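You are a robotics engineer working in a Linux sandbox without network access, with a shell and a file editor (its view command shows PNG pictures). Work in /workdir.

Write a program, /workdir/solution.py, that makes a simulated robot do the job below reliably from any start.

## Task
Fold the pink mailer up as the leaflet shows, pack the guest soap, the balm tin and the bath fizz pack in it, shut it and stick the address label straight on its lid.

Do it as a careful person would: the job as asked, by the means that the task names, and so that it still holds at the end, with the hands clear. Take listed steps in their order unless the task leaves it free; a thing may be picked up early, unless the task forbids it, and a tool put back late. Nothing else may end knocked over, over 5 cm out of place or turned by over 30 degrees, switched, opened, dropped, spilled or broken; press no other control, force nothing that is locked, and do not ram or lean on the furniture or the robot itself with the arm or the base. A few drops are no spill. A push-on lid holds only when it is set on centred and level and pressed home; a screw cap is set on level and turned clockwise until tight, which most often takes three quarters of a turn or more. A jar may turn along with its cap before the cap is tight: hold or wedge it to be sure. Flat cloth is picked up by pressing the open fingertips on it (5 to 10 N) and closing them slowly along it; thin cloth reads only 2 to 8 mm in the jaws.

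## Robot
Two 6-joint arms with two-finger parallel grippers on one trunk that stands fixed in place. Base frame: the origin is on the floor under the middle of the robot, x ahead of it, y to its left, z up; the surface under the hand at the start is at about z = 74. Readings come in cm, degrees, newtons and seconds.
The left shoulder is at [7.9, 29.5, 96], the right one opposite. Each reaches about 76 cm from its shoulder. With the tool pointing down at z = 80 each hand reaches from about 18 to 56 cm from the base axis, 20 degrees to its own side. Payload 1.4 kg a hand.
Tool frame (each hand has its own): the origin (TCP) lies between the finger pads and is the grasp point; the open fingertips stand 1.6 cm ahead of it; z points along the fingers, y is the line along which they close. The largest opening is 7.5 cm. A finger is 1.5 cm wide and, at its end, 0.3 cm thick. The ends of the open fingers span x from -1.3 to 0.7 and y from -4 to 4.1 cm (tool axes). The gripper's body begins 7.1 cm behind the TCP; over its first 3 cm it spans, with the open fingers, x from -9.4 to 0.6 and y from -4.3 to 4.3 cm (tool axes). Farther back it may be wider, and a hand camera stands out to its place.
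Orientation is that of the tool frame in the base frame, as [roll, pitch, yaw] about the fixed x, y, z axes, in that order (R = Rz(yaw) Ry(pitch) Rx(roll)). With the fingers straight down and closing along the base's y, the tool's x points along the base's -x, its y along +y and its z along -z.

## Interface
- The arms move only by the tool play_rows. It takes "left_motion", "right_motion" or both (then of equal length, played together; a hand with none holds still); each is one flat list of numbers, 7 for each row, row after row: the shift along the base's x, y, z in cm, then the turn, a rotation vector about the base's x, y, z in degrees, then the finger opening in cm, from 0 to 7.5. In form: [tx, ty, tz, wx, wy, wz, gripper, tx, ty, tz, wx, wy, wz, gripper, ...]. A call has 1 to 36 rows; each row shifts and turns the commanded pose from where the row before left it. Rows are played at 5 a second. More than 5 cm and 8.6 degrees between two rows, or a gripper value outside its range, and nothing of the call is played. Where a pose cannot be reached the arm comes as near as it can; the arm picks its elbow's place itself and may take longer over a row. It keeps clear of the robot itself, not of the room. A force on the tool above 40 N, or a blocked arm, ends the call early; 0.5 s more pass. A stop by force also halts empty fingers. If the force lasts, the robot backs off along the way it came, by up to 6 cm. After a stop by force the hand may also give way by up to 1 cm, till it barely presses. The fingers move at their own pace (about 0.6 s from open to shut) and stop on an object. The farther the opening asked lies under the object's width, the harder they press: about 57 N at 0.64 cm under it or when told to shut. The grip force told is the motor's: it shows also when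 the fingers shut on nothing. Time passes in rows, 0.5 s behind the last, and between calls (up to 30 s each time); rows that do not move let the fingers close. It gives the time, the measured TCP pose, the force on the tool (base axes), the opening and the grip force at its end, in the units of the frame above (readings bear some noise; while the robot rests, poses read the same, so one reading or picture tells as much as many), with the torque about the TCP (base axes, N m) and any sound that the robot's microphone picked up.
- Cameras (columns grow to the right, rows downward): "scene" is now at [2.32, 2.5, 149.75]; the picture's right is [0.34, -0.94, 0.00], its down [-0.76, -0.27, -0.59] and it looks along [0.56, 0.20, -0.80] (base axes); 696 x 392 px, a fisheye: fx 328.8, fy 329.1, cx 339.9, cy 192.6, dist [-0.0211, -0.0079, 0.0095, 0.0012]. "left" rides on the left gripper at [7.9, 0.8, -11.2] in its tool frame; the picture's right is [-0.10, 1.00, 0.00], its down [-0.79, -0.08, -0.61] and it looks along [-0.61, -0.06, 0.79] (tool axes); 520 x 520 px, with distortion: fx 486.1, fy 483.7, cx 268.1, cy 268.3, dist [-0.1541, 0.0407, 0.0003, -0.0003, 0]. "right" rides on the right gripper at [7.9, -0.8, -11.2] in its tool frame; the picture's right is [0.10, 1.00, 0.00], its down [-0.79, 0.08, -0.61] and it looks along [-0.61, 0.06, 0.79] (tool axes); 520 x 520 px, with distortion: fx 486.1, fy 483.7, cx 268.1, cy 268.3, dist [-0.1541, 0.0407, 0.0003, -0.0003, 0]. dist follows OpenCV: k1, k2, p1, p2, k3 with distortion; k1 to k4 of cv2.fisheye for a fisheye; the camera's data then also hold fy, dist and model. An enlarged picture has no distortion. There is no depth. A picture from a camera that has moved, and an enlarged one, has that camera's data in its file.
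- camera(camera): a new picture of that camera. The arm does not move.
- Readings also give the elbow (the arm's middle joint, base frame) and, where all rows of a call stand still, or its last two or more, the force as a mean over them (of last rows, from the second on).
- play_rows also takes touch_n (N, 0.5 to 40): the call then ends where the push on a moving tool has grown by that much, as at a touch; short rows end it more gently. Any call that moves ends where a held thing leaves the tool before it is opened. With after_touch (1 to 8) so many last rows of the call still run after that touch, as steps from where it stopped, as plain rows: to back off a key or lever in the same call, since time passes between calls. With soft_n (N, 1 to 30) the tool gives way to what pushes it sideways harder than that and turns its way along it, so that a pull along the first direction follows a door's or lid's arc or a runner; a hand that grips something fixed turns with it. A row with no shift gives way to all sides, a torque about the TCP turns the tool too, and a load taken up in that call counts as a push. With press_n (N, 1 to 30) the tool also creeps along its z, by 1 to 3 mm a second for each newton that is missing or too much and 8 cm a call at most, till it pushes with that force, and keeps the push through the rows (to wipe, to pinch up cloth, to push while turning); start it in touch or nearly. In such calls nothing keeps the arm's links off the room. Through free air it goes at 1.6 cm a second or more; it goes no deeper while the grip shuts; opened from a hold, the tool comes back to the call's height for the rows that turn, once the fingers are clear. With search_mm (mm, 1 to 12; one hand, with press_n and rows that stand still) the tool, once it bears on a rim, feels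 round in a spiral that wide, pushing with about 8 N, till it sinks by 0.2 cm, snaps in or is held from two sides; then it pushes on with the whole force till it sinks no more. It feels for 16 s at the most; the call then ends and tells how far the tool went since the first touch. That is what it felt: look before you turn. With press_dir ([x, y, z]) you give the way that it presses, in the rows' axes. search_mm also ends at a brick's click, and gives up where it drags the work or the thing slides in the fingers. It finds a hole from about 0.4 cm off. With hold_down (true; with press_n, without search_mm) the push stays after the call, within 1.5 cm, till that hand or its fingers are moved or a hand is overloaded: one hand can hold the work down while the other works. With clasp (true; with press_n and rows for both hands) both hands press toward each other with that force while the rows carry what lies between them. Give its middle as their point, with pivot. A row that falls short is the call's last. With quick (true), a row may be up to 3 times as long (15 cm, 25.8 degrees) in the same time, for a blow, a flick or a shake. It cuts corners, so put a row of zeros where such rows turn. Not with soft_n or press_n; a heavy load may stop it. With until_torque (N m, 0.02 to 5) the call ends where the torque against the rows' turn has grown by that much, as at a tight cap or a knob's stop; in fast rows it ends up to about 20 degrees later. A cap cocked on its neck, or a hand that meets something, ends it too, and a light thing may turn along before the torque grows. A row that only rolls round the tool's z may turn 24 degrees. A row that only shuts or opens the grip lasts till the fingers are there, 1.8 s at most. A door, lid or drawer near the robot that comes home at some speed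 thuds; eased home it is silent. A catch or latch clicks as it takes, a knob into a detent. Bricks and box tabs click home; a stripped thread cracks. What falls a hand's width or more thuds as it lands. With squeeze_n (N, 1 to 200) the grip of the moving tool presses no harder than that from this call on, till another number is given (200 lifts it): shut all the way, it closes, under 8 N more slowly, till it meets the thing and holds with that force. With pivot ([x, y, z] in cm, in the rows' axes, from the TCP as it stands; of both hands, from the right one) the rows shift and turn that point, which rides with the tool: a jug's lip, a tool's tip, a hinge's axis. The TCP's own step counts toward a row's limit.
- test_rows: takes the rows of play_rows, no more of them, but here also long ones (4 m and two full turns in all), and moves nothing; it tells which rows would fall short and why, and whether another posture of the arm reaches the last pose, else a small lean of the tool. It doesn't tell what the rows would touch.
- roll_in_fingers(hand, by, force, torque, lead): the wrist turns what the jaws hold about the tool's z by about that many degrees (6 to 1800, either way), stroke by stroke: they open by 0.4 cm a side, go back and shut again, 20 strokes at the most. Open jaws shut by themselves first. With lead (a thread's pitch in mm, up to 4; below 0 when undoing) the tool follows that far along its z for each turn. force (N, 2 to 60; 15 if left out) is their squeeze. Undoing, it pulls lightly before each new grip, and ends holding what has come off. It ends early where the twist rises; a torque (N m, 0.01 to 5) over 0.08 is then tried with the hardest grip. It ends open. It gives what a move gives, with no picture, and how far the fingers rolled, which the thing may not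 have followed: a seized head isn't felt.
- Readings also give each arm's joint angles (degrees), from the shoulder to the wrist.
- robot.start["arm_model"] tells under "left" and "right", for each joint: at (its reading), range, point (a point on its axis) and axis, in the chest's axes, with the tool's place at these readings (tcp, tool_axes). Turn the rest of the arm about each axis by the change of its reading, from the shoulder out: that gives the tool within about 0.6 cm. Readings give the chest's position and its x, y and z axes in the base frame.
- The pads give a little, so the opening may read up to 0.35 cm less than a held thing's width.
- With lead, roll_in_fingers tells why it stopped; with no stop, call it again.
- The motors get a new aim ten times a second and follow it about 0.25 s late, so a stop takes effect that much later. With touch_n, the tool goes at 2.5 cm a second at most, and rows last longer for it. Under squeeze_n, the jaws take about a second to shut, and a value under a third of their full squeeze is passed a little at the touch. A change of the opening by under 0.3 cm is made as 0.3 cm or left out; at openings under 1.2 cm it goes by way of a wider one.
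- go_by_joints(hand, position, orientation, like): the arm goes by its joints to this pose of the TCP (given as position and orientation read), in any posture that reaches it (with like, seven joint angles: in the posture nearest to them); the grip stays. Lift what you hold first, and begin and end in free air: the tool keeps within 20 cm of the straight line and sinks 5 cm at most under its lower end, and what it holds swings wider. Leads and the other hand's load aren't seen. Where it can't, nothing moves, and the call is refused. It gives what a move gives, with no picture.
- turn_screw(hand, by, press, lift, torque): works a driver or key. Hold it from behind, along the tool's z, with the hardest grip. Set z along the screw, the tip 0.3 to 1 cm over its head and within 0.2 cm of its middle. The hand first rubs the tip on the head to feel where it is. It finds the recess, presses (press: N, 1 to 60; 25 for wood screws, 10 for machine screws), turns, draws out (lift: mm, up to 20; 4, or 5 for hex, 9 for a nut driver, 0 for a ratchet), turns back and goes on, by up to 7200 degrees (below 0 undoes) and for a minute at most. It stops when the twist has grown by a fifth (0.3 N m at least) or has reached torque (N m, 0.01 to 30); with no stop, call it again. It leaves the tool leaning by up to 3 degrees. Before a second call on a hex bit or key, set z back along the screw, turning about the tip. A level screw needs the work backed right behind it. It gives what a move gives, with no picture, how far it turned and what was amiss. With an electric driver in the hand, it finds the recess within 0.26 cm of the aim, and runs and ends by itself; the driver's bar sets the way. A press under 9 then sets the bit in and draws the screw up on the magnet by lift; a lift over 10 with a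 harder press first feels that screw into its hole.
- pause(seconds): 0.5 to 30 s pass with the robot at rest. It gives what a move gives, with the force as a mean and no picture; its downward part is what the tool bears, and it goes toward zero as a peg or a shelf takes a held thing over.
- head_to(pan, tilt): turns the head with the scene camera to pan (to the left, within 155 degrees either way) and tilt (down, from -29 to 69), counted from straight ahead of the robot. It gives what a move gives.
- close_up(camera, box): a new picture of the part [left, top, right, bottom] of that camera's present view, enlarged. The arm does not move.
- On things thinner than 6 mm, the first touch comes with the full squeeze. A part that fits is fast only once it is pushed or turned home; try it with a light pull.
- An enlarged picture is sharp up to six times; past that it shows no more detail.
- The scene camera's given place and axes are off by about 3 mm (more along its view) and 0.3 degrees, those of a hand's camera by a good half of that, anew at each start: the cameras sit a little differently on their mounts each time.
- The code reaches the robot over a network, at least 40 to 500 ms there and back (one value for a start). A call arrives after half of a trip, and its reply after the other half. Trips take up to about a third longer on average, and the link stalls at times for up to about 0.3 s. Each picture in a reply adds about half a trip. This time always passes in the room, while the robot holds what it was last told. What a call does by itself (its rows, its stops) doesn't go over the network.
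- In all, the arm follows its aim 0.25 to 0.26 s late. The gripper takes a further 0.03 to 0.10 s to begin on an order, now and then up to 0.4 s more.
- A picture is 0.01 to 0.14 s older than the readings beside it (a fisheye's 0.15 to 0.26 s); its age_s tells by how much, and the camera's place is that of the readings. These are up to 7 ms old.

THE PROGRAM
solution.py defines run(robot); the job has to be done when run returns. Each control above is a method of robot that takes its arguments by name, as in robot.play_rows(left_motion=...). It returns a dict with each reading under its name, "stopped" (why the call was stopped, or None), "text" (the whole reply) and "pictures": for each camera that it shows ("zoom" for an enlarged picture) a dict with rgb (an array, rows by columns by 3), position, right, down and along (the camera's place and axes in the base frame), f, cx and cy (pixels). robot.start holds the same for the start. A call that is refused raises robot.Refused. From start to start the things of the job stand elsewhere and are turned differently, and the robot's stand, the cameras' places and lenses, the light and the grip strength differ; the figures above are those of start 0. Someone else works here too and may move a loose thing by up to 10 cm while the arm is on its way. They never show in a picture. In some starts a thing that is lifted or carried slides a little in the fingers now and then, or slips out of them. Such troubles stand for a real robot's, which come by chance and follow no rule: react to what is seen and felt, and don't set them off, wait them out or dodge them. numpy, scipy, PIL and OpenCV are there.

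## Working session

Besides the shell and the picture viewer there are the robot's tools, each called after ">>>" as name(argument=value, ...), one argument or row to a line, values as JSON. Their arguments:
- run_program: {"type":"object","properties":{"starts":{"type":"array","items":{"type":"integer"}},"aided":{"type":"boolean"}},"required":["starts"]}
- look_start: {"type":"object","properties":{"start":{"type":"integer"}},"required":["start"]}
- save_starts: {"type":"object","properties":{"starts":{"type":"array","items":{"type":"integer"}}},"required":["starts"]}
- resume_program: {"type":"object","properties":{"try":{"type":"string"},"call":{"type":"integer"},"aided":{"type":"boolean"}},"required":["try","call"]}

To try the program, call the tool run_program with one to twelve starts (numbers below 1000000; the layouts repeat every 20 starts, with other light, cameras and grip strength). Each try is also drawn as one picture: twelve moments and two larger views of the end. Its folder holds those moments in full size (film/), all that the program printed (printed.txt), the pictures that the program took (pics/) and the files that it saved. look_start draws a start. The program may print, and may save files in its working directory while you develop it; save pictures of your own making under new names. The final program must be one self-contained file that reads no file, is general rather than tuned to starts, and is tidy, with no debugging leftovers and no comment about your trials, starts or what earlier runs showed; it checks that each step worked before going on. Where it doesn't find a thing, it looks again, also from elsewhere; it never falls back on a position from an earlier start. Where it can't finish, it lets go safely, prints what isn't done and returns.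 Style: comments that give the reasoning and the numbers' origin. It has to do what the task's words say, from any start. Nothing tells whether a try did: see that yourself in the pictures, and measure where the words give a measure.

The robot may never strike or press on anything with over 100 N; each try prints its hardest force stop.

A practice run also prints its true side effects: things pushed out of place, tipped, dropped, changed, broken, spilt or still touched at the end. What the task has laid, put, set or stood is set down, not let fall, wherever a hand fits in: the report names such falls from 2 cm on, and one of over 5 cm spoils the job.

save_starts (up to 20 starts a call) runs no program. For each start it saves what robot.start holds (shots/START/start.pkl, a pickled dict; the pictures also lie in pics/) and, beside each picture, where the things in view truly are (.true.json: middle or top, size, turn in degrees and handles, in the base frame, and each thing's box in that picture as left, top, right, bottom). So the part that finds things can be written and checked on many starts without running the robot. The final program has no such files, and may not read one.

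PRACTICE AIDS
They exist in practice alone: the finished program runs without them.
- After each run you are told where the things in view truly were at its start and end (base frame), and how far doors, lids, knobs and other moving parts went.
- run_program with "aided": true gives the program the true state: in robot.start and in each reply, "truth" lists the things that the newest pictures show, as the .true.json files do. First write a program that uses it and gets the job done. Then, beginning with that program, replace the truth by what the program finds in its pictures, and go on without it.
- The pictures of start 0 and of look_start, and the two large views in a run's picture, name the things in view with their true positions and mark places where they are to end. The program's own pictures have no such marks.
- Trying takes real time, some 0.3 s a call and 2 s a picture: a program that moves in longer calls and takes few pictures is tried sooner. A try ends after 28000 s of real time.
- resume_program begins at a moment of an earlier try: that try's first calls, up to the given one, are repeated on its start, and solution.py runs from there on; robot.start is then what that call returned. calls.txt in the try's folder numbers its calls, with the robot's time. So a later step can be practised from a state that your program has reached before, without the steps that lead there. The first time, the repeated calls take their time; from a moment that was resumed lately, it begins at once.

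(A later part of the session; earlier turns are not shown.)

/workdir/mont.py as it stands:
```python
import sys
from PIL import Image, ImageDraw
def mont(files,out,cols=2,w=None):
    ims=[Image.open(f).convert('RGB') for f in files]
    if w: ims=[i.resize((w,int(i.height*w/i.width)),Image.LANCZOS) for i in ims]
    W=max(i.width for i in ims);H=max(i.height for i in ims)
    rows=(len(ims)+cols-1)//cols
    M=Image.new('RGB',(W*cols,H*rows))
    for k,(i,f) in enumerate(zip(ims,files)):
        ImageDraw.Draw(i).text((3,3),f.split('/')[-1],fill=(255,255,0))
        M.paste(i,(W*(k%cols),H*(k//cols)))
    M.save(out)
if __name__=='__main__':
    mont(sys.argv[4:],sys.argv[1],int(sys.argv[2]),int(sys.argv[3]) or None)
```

>>> resume_program(
  try="129_start31",
  call=239,
  aided=true,
)

```text
start 31: the program ran to its end; ended at 627 s after 26 calls; force stops 0; side effects: gift soap was dropped, not set down; guest soap was let fall 7 cm into its place; picture: runs/130_start31/film.png
truly, at the start (base frame, cm): pink mailer middle [33.3, 1.5, 74.1], turned -95.0 degrees; guest soap middle [45.3, 34.4, 75.9], turned -127.0 degrees; pink mailer inside top [33.7, 1.5, 74.3], turned -95.0 degrees; balm tin middle [51.6, 29.7, 75.8], turned -127.0 degrees; bath fizz pack middle [57.8, 25.0, 76.0], turned -127.0 degrees; pink mailer right front ear middle [24.2, -8.7, 74.1], turned to -0.0 degrees (shut 90.0, open 0.0); pink mailer right outer wall middle [32.3, -9.9, 74.1], turned to -0.0 degrees (shut 90.0, open 0.0); pink mailer front wall middle [25.1, 2.3, 74.1], turned to -0.0 degrees (shut 90.0, open 0.0); pink mailer right wall top middle [32.1, -12.9, 74.1], turned to 0.0 degrees (shut 90.0, open 0.0); pink mailer right inner wall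 middle [31.8, -15.8, 74.1], turned to 0.0 degrees (shut 90.0, open 0.0); pink mailer right back ear middle [40.5, -10.1, 74.1], turned to 0.0 degrees (shut 90.0, open 0.0); pink mailer back wall middle [41.6, 0.8, 74.1], turned to -0.0 degrees (shut 90.0, open 0.0); pink mailer left front ear middle [26.2, 13.2, 74.1], turned to -0.0 degrees (shut 90.0, open 0.0); pink mailer left outer wall middle [34.3, 13.0, 74.1], turned to -0.0 degrees (shut 90.0, open 0.0); pink mailer right lid wing middle [49.0, -9.5, 74.1], turned to 0.0 degrees (shut 90.0, open 0.0); pink mailer left wall top middle [34.6, 16.0, 74.1], turned to 0.0 degrees (shut 90.0, open 0.0)
truly, at the end (base frame, cm): pink mailer middle [43.1, -6.1, 74.1], turned -81.0 degrees; guest soap middle [46.4, -9.7, 75.4], turned -66.0 degrees; pink mailer inside top [43.5, -6.0, 74.3], turned -81.0 degrees; address label middle [50.7, -42.9, 81.5], turned -78.0 degrees; label feeder middle [54.4, -42.2, 77.7], turned -78.0 degrees; gift board middle [51.6, 29.7, 74.4], turned -127.0 degrees; pink mailer right front ear middle [41.2, -15.0, 76.7], turned to 89.5 degrees (shut 90.0, open 0.0); pink mailer right wall top middle [44.4, -14.5, 79.5], turned to 84.1 degrees (shut 90.0, open 0.0); pink mailer right lid wing middle [50.3, -14.7, 85.1], turned to -0.0 degrees (shut 90.0, open 0.0); pink mailer right outer wall middle [44.4, -14.8, 76.8], turned to 89.5 degrees (shut 90.0, open 0.0); pink mailer right inner wall middle [44.3, -14.1, 76.9], turned to 95.1 degrees (shut 90.0, open 0.0)
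truly, parts that move: pink mailer right front ear turns from 90 (shut) to 0 (open) degrees: -0 at the start, -0 to 89.8 on the way, 89.5 at the end; pink mailer right outer wall turns from 90 (shut) to 0 (open) degrees: -0 at the start, -0 to 90.4 on the way, 89.5 at the end; pink mailer front wall turns from 90 (shut) to 0 (open) degrees: -0 at the start, -0 to 89.4 on the way, 89.4 at the end; pink mailer right wall top turns from 90 (shut) to 0 (open) degrees: 0 at the start, 0 to 84.1 on the way, 84.1 at the end; pink mailer right inner wall turns from 90 (shut) to 0 (open) degrees: 0 at the start, 0 to 99.2 on the way, 95.1 at the end; pink mailer right back ear turns from 90 (shut) to 0 (open) degrees: 0 at the start, 0 to 0 on the way, 0 at the end; pink mailer back wall turns from 90 (shut) to 0 (open) degrees: -0 at the start, -0 to 89.4 on the way, 89.4 at the end; pink mailer left front ear turns from 90 (shut) to 0 (open) degrees: -0 at the start, -0 to -0 on the way, -0 at the end
```

```bash
cd /workdir && cut -c1-220 runs/130_start31/log.txt | sed 's/B~.*Rt[=~][0-9]*//'; cd runs/130_start31/pics; python3 /workdir/mont.py /tmp/m.png 4 340 $(ls *zoom.png | head -4)
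```

```text
   best x_pack:soap 23.2 [7.5, 0, -15, 0] {'guest': 21.0}
Mishap while trying to pack the guest soap: the guest soap is not in the fingers.
249 @ 293 box[0.1 0.1 0.1] -0/0  soap[ 2.8 -4.4 1.4]/0
   best x_pack:soap 24.2 [7.5, 0, 3, 0] {'guest': 17.5}
Mishap while trying to pack the guest soap: a finger came down on the guest soap.
256 @ 301 box[0.1 0.1 0.1] -0/0  soap[ 2.7 -4.3 1.4]/0
   best x_pack:soap 27.4 [7.5, 0, 0, 0] {'guest': 19.6}
Mishap while trying to pack the guest soap: a finger came down on the guest soap.
263 @ 309 box[0.2 0.1 0.1] 0/0  soap[ 2.7 -4.1 1.4]/0
<run_path>.Failed: could not pack the guest soap x_pack until
264 @fail 310 box[0.2 0.1 0.1] 0/0  soap[ 2.7 -4.1 1.4]/0
```

View /tmp/m.png

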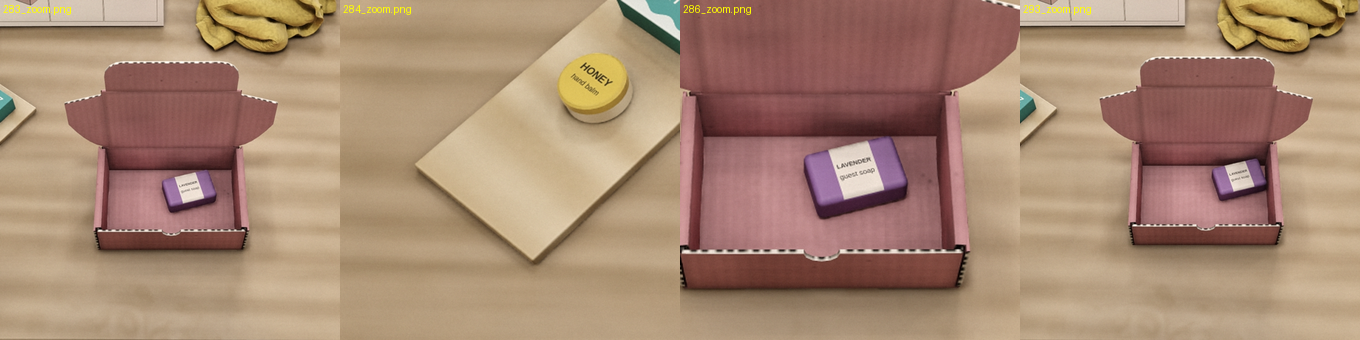

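```bash
cd /workdir && ls && wc -l dev/*.py && cat final.sh
```

```text
B
D
L
P
Q
S
build.sh
cal.pkl
data.py
dev
dev_bak_095
dev_bak_100
dev_bak_102
dev_bak_105
dev_bak_107
dev_bak_112
dev_bak_113
dev_bak_114
dev_bak_118
dev_bak_123
doc.py
dry.py
ed.py
final.sh
mkck.py
mont.py
opt.py
pics
runs
shots
solution.py
solution_clean_1.py
start0
terr.py
tlook.py
tthing.py
   142 dev/a_kin.py
    97 dev/b_model.py
    58 dev/b_shape.py
   290 dev/c_see.py
   385 dev/d_move.py
   108 dev/d_watch.py
   652 dev/e_job.py
    55 dev/exp.py
   405 dev/f_plan.py
    18 dev/g_run.py
    17 dev/kin0.py
    20 dev/lib.py
    48 dev/t1.py
     9 dev/t10.py
    26 dev/t2.py
    16 dev/t3.py
    30 dev/t4.py
    11 dev/t5.py
     6 dev/t6.py
    15 dev/t7.py
    19 dev/t8.py
    17 dev/t9.py
    35 dev/x1.py
   128 dev/z_dev.py
  2607 total
#!/bin/bash
# final.sh : the clean, self-contained program
cd /workdir; cat dev/[a-y]_*.py | grep -v '#dev$' > solution.py; python3 -c "import solution"; python3 -m pyflakes solution.py 2>/dev/null; wc -l solution.py
```

```bash
cd /workdir && cat dev/f_plan.py dev/g_run.py
```

```text
# ---- The plan --------------------------------------------------------------------------------------------------------------------------------------


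def near_hand(place):
    return "left" if place[1, 3] > -1 else "right"


class Job(Steps):
    """Chooses where and with which hand each step is done, and checks it. The sites asked for are where the steps have the most reach; the angles
    asked for lie some degrees under those at which well-bent creases rest."""

    def best(self, options, trial):
        """The option, of (cost, option) pairs, with which a trial has reach and room at the least cost."""
        least, chosen = np.inf, None
        for cost, option in sorted(options, key=lambda pair: pair[0]):
            if cost >= least:
                break
            rehearsal = Rehearsal(self, least - cost)
            try:
                trial(rehearsal, option)
                least, chosen = cost + rehearsal.trouble, option
                shown = rehearsal.lacks  #dev
                if cost in (0, .5) and least > cost + .5: print('   nominal', self.stage, round(cost, 1), {k: round(float(v), 1) for k, v in shown.items() if v > 0})  #dev
            except NoRoom:
                pass
        if chosen is None:
            raise Failed("there is no way to reach it")
        if least > .9: print('   best', self.stage, round(least, 1), [(*c[:2, 3].round(1).tolist(), round(yaw_of(c))) if np.shape(c) == (4, 4) else c[:, 2].round(1).tolist() if np.shape(c) == (3, 3) else c for c in chosen], {k: round(float(v), 1) for k, v in shown.items() if v > 0})  #dev
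        return chosen

    def site(self, x, y, work, hands=(None,), turns=(0, -10, 10)):
        """The place nearest to (x, y), and the hand, that suit work(job, place, hand). The present place is preferred."""
        def trial(job, option):
            job.park(*HANDS)
            work(job, *option)

        def cost(place):
            far = np.linalg.norm((place[0, 3] - x, (place[1, 3] - y) / 1.5, yaw_of(place) / 2)) / 4
            return far * far / 2 if place is self.box else far + 0.5

        places = [level(x + dx, y + dy, self.table, turn) for dx in range(-8, 7, 2) for dy in range(-12, 13, 2) for turn in turns]
        return self.best([(cost(place), (place, hand)) for place in places + [self.box] for hand in hands], trial)

    def attempt(self, what, step, *arguments, loose=(), hands=HANDS):
        """Try a step, and tell whether it went through. After a mishap the hands go away, one that stays to hold the mailer returns to its place
        and push, and the loose panels are measured anew."""
        holding = {hand: [(arm.goal, Push(arm.push[:3], TIP + arm.push[3:]))] for hand, arm in self.arm.items() if hand not in hands}
        try:
            step(*arguments)
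            return True
        except Failed as why:
            print(f"Mishap while trying to {what}: {why}.")
            self.back_off(hands)
            if holding:
                self.move(holding)
            self.look(*loose)
            return False

    def until(self, done, what, *step, tries=4, **how):
        """Repeat a step till it is seen to be done."""
        for _ in range(tries):
            if done():
                return
            self.attempt(what, *step, **how)
        if not done():
            raise Failed("could not " + what)

    def back_off(self, hands):
        """Put back what is carried and take both hands away, the one that holds the mailer down last."""
        left = self.arm["left"]
        if len(left.carried) and left.width > 1:
            self.go("left", STEADY, raised(left.now, max(0, self.table + 9 - left.now[2, 3])), CARRY, raised(self.taken, 5), SLOW, self.taken)
        left.carried = ()
        for hand in 2 * sorted(hands, key=lambda hand: hand == self.holder):
            try:
                self.withdraw(hand)
            except Failed as why:
                print(f"The {hand} hand was held up on its way back: {why}.")

    def give_up(self):
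        """Lay a label that is still held back on its feeder, and take the hands away."""
        if self.label_held:
            T = self.places[LABEL] @ pitched(*self.label_held[:2])
            self.go("right", CARRY, raised(T, 8), SLOW, raised(T, 0.3), 3, 3, pose(p=-4 * self.places[LABEL][:3, 0]) @ raised(T, 1))
        self.back_off(HANDS)

    def withdraw(self, hand):
        """Inside the mailer the fingers open only a little, so as not to spread its walls."""
        arm = self.arm[hand]
        height = apply(arm.now, TIP)[2] - self.table
        if height < 20:
            if hand == self.holder and height < 6 and self.angles["back"] > 70 > max(self.angles["left outer"], self.angles["right outer"]):
                self.lower_back(hand)
            self.leave(hand, 0 if arm.width < 0.1 else OPEN if height > 8 else min(OPEN, arm.width + 2))
        self.park(hand)

    def folded(self, panel, least):
        return lambda: self.angles[panel] > least

    def prepare(self):
        for _ in range(3):
            try:
                if self.calibrate():
                    return self.survey()
            except Failed as why:
                print(f"Mishap while looking around: {why}.")
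        raise Failed("could not make out the things on the table")

    def clutter_within(self, length, width):
        """The strips of clutter whose near edges lie so near the mailer's middle, as {name: (u, v)}."""
        edges = {name: apply(inv(self.box), body[:2].mean(0))[:2] for name, body in self.things.items() if name.startswith("clutter")}
        return {name: (u, v) for name, (u, v) in edges.items() if abs(u) < length and abs(v) < width}

    def uncover(self):
        """A cloth that lies on the tuck rides along with the blank. So the blank is drawn up by only 4.5 cm at a time, and the cloth is laid back
        by its nearest fold, till it is clear of the tuck's end (27 cm)."""
        def clear():
            self.find_clutter()
            return not self.clutter_within(27.8, 9)

        def work_free():
            self.slide(self.box @ pose(p=-4.5 * X))
            if clear():
                return
            u, v = min(self.clutter_within(27.8, 9).values())
            print('   fold', round(u, 1), round(v, 1), self.box[:2, 3])  #dev
            for name in self.clutter_within(50, 16):
                del self.things[name]
            options = [((9 - far) / 2 + abs(heading) / 40, (hand, heading, u + 2.5, u + far, v))
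                       for hand in HANDS for heading in (-20, -10, 10, 20) for far in range(6, 10)]
            self.lay_back(*self.best(options, lambda job, option: job.lay_back(*option)))

        if self.clutter_within(25.5, 7):
            self.until(clear, "free the tuck", work_free)

    def slide(self, place):
        """Drag the flat blank to a place, by whichever spots on it the hands reach best."""
        def stride():
            spots = {(0, 14.5): 0, (3, 9): 0.5, (-3, 9): 0.5, (15, 6): 1}
            options = [(spots[a] + spots[b] + abs(heading - 115) / 60, ((a, (b[0], -b[1])), heading))
                       for a in spots for b in spots for heading in (70, 95, 115, 140)]
            self.drag(place, *self.best(options, lambda job, option: job.drag(place, *option)))

        self.until(lambda: apart(self.box, place) < 1.8, "lay the mailer out", stride, tries=7)

    def lay_out(self):
        def work(job, place, hand):
            job.box = place
            for hand in HANDS:
                job.fold_back_ear(hand)
            job.stroke(near_hand(place), level(36, place[1, 3], job.table, 0))

        self.slide(self.site(32, 0, work)[0])

    def back_ear(self, hand):
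        self.lay_out()
        self.fold_back_ear(hand)

    def back_ears(self):
        self.uncover()
        for hand in HANDS:
            self.until(self.folded(hand + " back ear", 78), f"fold the {hand} back ear", self.back_ear, hand, loose=[hand + " back ear"])

    def carry_for(self, work, hands):
        """Carry the mailer by a back ear to where work(job, hand) has room, which also raises the back wall. Gives that hand."""
        def there(job, place, hand):
            job.box, job.angles["back"] = place, 36
            work(job, hand)
            job.stroke(near_hand(place), pose(p=4 * X) @ place, stay=True)

        for play in (1.5, 1.5, 2, 3, 4):
            place, hand = self.site(38, 0, there, hands)
            if apart(self.box, place) < play and self.angles["back"] > 29:
                self.park(hand)
                return hand
            self.stroke(near_hand(place), place)
        raise Failed("the back wall does not rise")

    def front_wall(self):
        def work(job, hand):
            job.fold_front(hand)
            for hand in HANDS:
                job.fold_front_ear(hand)
            job.stand_front("left")

        self.fold_front(self.carry_for(work, ("right", "left")))

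    def front_ear(self, hand):
        self.fold_front_ear(self.carry_for(Job.fold_front_ear, (hand,)))

    def upright_front(self):
        def nudge():
            self.stand_front(*self.best([(0, [hand]) for hand in HANDS], lambda job, option: job.stand_front(*option)))

        self.until(self.folded("front", 82), "stand the front wall up", nudge, loose=["front"])

    def front(self):
        self.until(self.folded("front", 81), "raise the front wall", self.front_wall, loose=["back", "front"])
        for hand in ("right", "left"):
            self.until(self.folded(hand + " front ear", 75), f"fold the {hand} front ear", self.front_ear, hand, loose=["front", hand + " front ear"])
        # Folding the ears strains the front wall outward, so it is to be stood up in any case.
        self.angles["front"] = min(self.angles["front"], 80)

    def walls(self):
        sides = {hand: side_panels(hand) for hand in HANDS}
        self.until(lambda: self.rolled, "roll the first side", self.first_side, loose=("back", "front", *sides["left"], *sides["right"]), tries=3)
        self.until(lambda: len(self.rolled) == 2, "roll the second side", self.second_side, loose=sides[OTHER[self.rolled[0]]], tries=3)

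    def roll(self, hand):
        self.until(lambda: hand in self.rolled, f"roll the {hand} wall", self.roll_side, hand, loose=(*side_panels(hand), "front"), hands=[hand], tries=3)

    def first_side(self):
        """The other hand holds the back wall upright by its ear. That is a hinge, so the mailer cannot be turned by it."""
        def work(job, place, holder):
            job.stroke(holder, place, stay=True)
            job.roll(OTHER[holder])

        self.upright_front()
        work(self, *self.site(41, 0, work, [hand for hand in HANDS if self.angles[hand + " outer"] < 25], turns=(0,)))

    def second_side(self):
        """The first side becomes the handle before the ear is let go."""
        holder, hand = self.rolled[0], OTHER[self.rolled[0]]

        def work(job, place, _):
            job.box = place
            job.hold_wall(holder)
            job.roll(hand)

        self.hold_wall(holder)
        self.withdraw(hand)
        self.shift(holder, self.site(41, 0, work)[0], 1)
        self.roll(hand)

    def set_for_packing(self):
        def work(job, place, hand):
            job.box = place
            for name, size in GIFTS.items():
                job.go("left", size[1], job.gift_grip(name, place @ pose(p=(*BERTHS[name][:2], CARD))))

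        self.park(OTHER[self.holder])
        self.shift(self.holder, self.site(42, -4, work)[0])
        self.leave(self.holder)
        self.park(*HANDS)
        self.look()

    def pack(self, name):
        """A gift that has slipped may lie anywhere, also in the box. It is taken again where the fingers have room, and set down properly."""
        def cost(opening, turn, roll, lean):
            q = ik("left", self.gift_grip(name, gift, turn, roll, lean))[0]
            cramped = max(0, 0.4 - around.gaps(arm_parts("left", q, opening)[:4]).min())
            return (abs(roll) + abs(lean)) / 8 + abs(q[5]) / 200 + (OPEN - opening) / 2 + 5 * cramped

        gift = self.find(name)
        if self.packed(name):
            return
        walls = [body for panel, body in panel_bodies(self.box, self.angles).items() if panel != "base"]
        around = Fences(walls + [apply(self.places[other], BODIES[other]) for other in GIFTS if other != name])
        grips = product({OPEN, min(OPEN, GIFTS[name][1] + 1.4)}, range(0, 360, 30 if name == TIN else 180), range(-18, 19, 3), (0, -8, 8, -16))
        self.take_gift(name, *self.best([(cost(*grip), grip) for grip in grips], lambda job, grip: job.take_gift(name, *grip)))
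        self.lay_gift(name)
        self.park("left")
        self.look()
        self.find(name)

    def packed(self, name):
        """Whether a gift has been set down, and its middle is inside the walls."""
        return name in self.laid and within(self.box, self.places[name], 4.5, 6)

    def pack_all(self):
        self.attempt("set the box out for packing", self.set_for_packing)
        for name in GIFTS:
            self.until(lambda: self.packed(name), f"pack the {name}", self.pack, name, tries=7)
            self.things.pop(name, None)

    def wing(self, hand):
        """The site for the second wing also has to suit the lid, as the box can no longer be carried then."""
        holder, grip = OTHER[hand], (-1.5, 4.4, 44)

        def work(job, place, _):
            job.box = place
            job.hold_wall(holder, *grip)
            job.fold_wing(hand)
            if hand == "right":
                job.park(*HANDS)
                job.shut()
            else:
                job.park("right")
                job.hold_wall("left", *grip)

        self.hold_wall(holder, *grip)
        self.shift(holder, self.site(44, -3, work)[0])
        self.until(self.folded(hand + " wing", 79), f"fold the {hand} wing", self.fold_wing, hand, loose=[hand + " wing"], hands=[hand])
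        self.leave(holder)
        self.park(*HANDS)
        self.look()

    def wings(self):
        for hand in HANDS:
            self.until(self.folded(hand + " wing", 79), f"fold the {hand} wing", self.wing, hand, loose=[hand + " wing"], tries=3)

    def shut(self):
        if self.angles["lid"] > 62:
            self.press_lid()
        else:
            self.fold_tuck()
            self.close()

    def lid(self):
        self.until(self.is_shut, "shut the lid", self.shut, loose=["lid", "tuck"], tries=6)

    def move_label(self):
        def work(job, option):
            grip, first, second, yaw = option
            job.until(lambda: yaw_of(job.box) > yaw - 6, "turn the box", lambda: job.swivel(yaw - yaw_of(job.box)))
            job.take_label(grip, first)
            job.label_held = grip, first, second
            job.stick_label(grip, second)

        if self.label_held:
            return self.stick_label(*self.label_held[::2])
        self.expect(not within(self.box, self.find(LABEL), 9, 12), "the label has come down askew")
        options = [(abs(turn - 20) / 60 + abs(first - 33) / 12 + abs(second - 33) / 12, (label_grip(side, side * turn), first, second, -90))
                   for side in (1, -1) for turn in range(-90, 31, 10) for first in (25, 33, 41, 47) for second in (33, 41, 49)]
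        # A feeder close to the trunk leaves room only for a steep hand, for which the box has to be turned.
        options += [(3, (label_grip(-1, -45), 72, 33, yaw)) for yaw in (30, 20)]
        work(self, self.best(options, work))

    def labelled(self):
        self.look()
        return self.seen_at("scene", LABEL, self.box @ LABEL_SPOT) is not None

    def label(self):
        self.until(self.labelled, "stick the label on", self.move_label, tries=3)
        self.expect(any(self.attempt("press the label on", self.smooth_label) for _ in range(3)), "could not press the label on")
        off = inv(self.box @ LABEL_SPOT) @ self.confirm("scene", LABEL, self.box @ LABEL_SPOT)
        self.expect(abs(yaw_of(off)) < 8 and abs(off[0, 3]) < 1.5, "the label does not sit straight on the lid")


class NoRoom(Exception):
    pass


class Rehearsal(Job):
    """Goes through steps in thought, and sums how many cm of room they lack. It gives up beyond a bound."""

    def __init__(self, job, bound):
        self.__dict__.update(job.__dict__, arm={hand: copy.copy(arm) for hand, arm in job.arm.items()},
                             angles=dict(job.angles), things=dict(job.things), places=dict(job.places))
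        self.bound, self.lacks, self.trouble = bound, {}, 0

    def lack(self, what, amount):
        if amount > 0: what += ':' + next(f.name for f in __import__('traceback').extract_stack()[::-1][2:] if f.name not in ('go', 'approach', 'follow', 'land', 'let_go')) if DEBUG else ''  #dev
        self.lacks[what] = max(self.lacks.get(what, 0), amount)
        self.trouble = sum(self.lacks.values())
        if self.trouble >= self.bound:
            raise NoRoom

    def rooted(self, body):
        """What rests on the table is continued far down, so that an overlap of flat things is measured sideways."""
        return np.r_[body, body[body[:, 2] < self.table + 1] - 30 * Z]

    def move(self, paths, **options):
        """Wanted are 5 degrees to the joints' stops, 1.8 cm to the trunk, 1.5 cm between the hands and 1 cm to other things."""
        card = list(panel_bodies(self.box, self.angles).values())
        things, mailer, trunk = Fences(map(self.rooted, self.things.values())), Fences(card), Fences(TRUNK)
        for name, gap in zip(self.things, things.gaps(map(self.rooted, card)).min(0)):
            self.lack(name.split()[0], max(1 - gap, 1 - 3 * gap))
        for hand, path in paths.items():
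            arm, other = self.arm[hand], Fences(self.arm[OTHER[hand]].aimed_parts[4:])
            for item in path:
                for goal in item if isinstance(item, tuple) else [item]:
                    if isinstance(goal, Push):
                        arm.push = goal.force
                    elif np.isscalar(goal):
                        arm.grip = arm.width = goal
                    elif not isinstance(goal, Pace):
                        arm.q, margin = ik(hand, goal)
                        self.lack("reach", np.inf if margin < 1 else (5 - margin) / 2)
                parts, aimed = arm_parts(hand, arm.q, arm.grip), arm.aimed_parts
                for name, gap in zip(("trunk", "shoulder", "shoulder"), trunk.gaps(aimed).min(0)):
                    self.lack(name, 2 * (1.8 - gap))
                self.lack("hands", 1.5 - other.gaps(aimed[4:]).min())
                self.lack("mailer", -mailer.gaps(parts[7:]).min())
                self.lack("table", self.table + 0.7 - min(part[:, 2].min() for part in parts[6:]))
                for name, gap in zip(self.things, things.gaps(parts[2:]).min(0)):
                    self.lack(name.split()[0], 1 - gap)
            arm.q_read = arm.motors(arm.q)

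    def expect(self, condition, complaint):
        pass

    def look(self, *loose, behind=()):
        return 0

    def find(self, name):
        return self.places[name]

    def seen_at(self, camera, name, expected):
        return expected

    def grasp(self, hand, what, thinnest, thickest, **how):
        self.arm[hand].grip = self.arm[hand].width = thinnest


def run(robot):
    job = Job(robot)
    stages = [("folding the mailer up", [job.prepare, job.back_ears, job.front, job.walls]), ("packing the gifts", [job.pack_all]),
              ("shutting the mailer", [job.wings, job.lid]), ("sticking the label on straight", [job.label])]
    try:
        while stages:
            for step in stages[0][1]:
                step()
            del stages[0]
        print("The mailer is folded, packed, shut and labelled.")
    except Failed as why:
        print(f"Stopped: {why}. Not done: {', '.join(what for what, _ in stages)}.")
        try:
            job.give_up()
        except Failed as trouble:
            print(f"The hands could not be cleared: {trouble}.")
```

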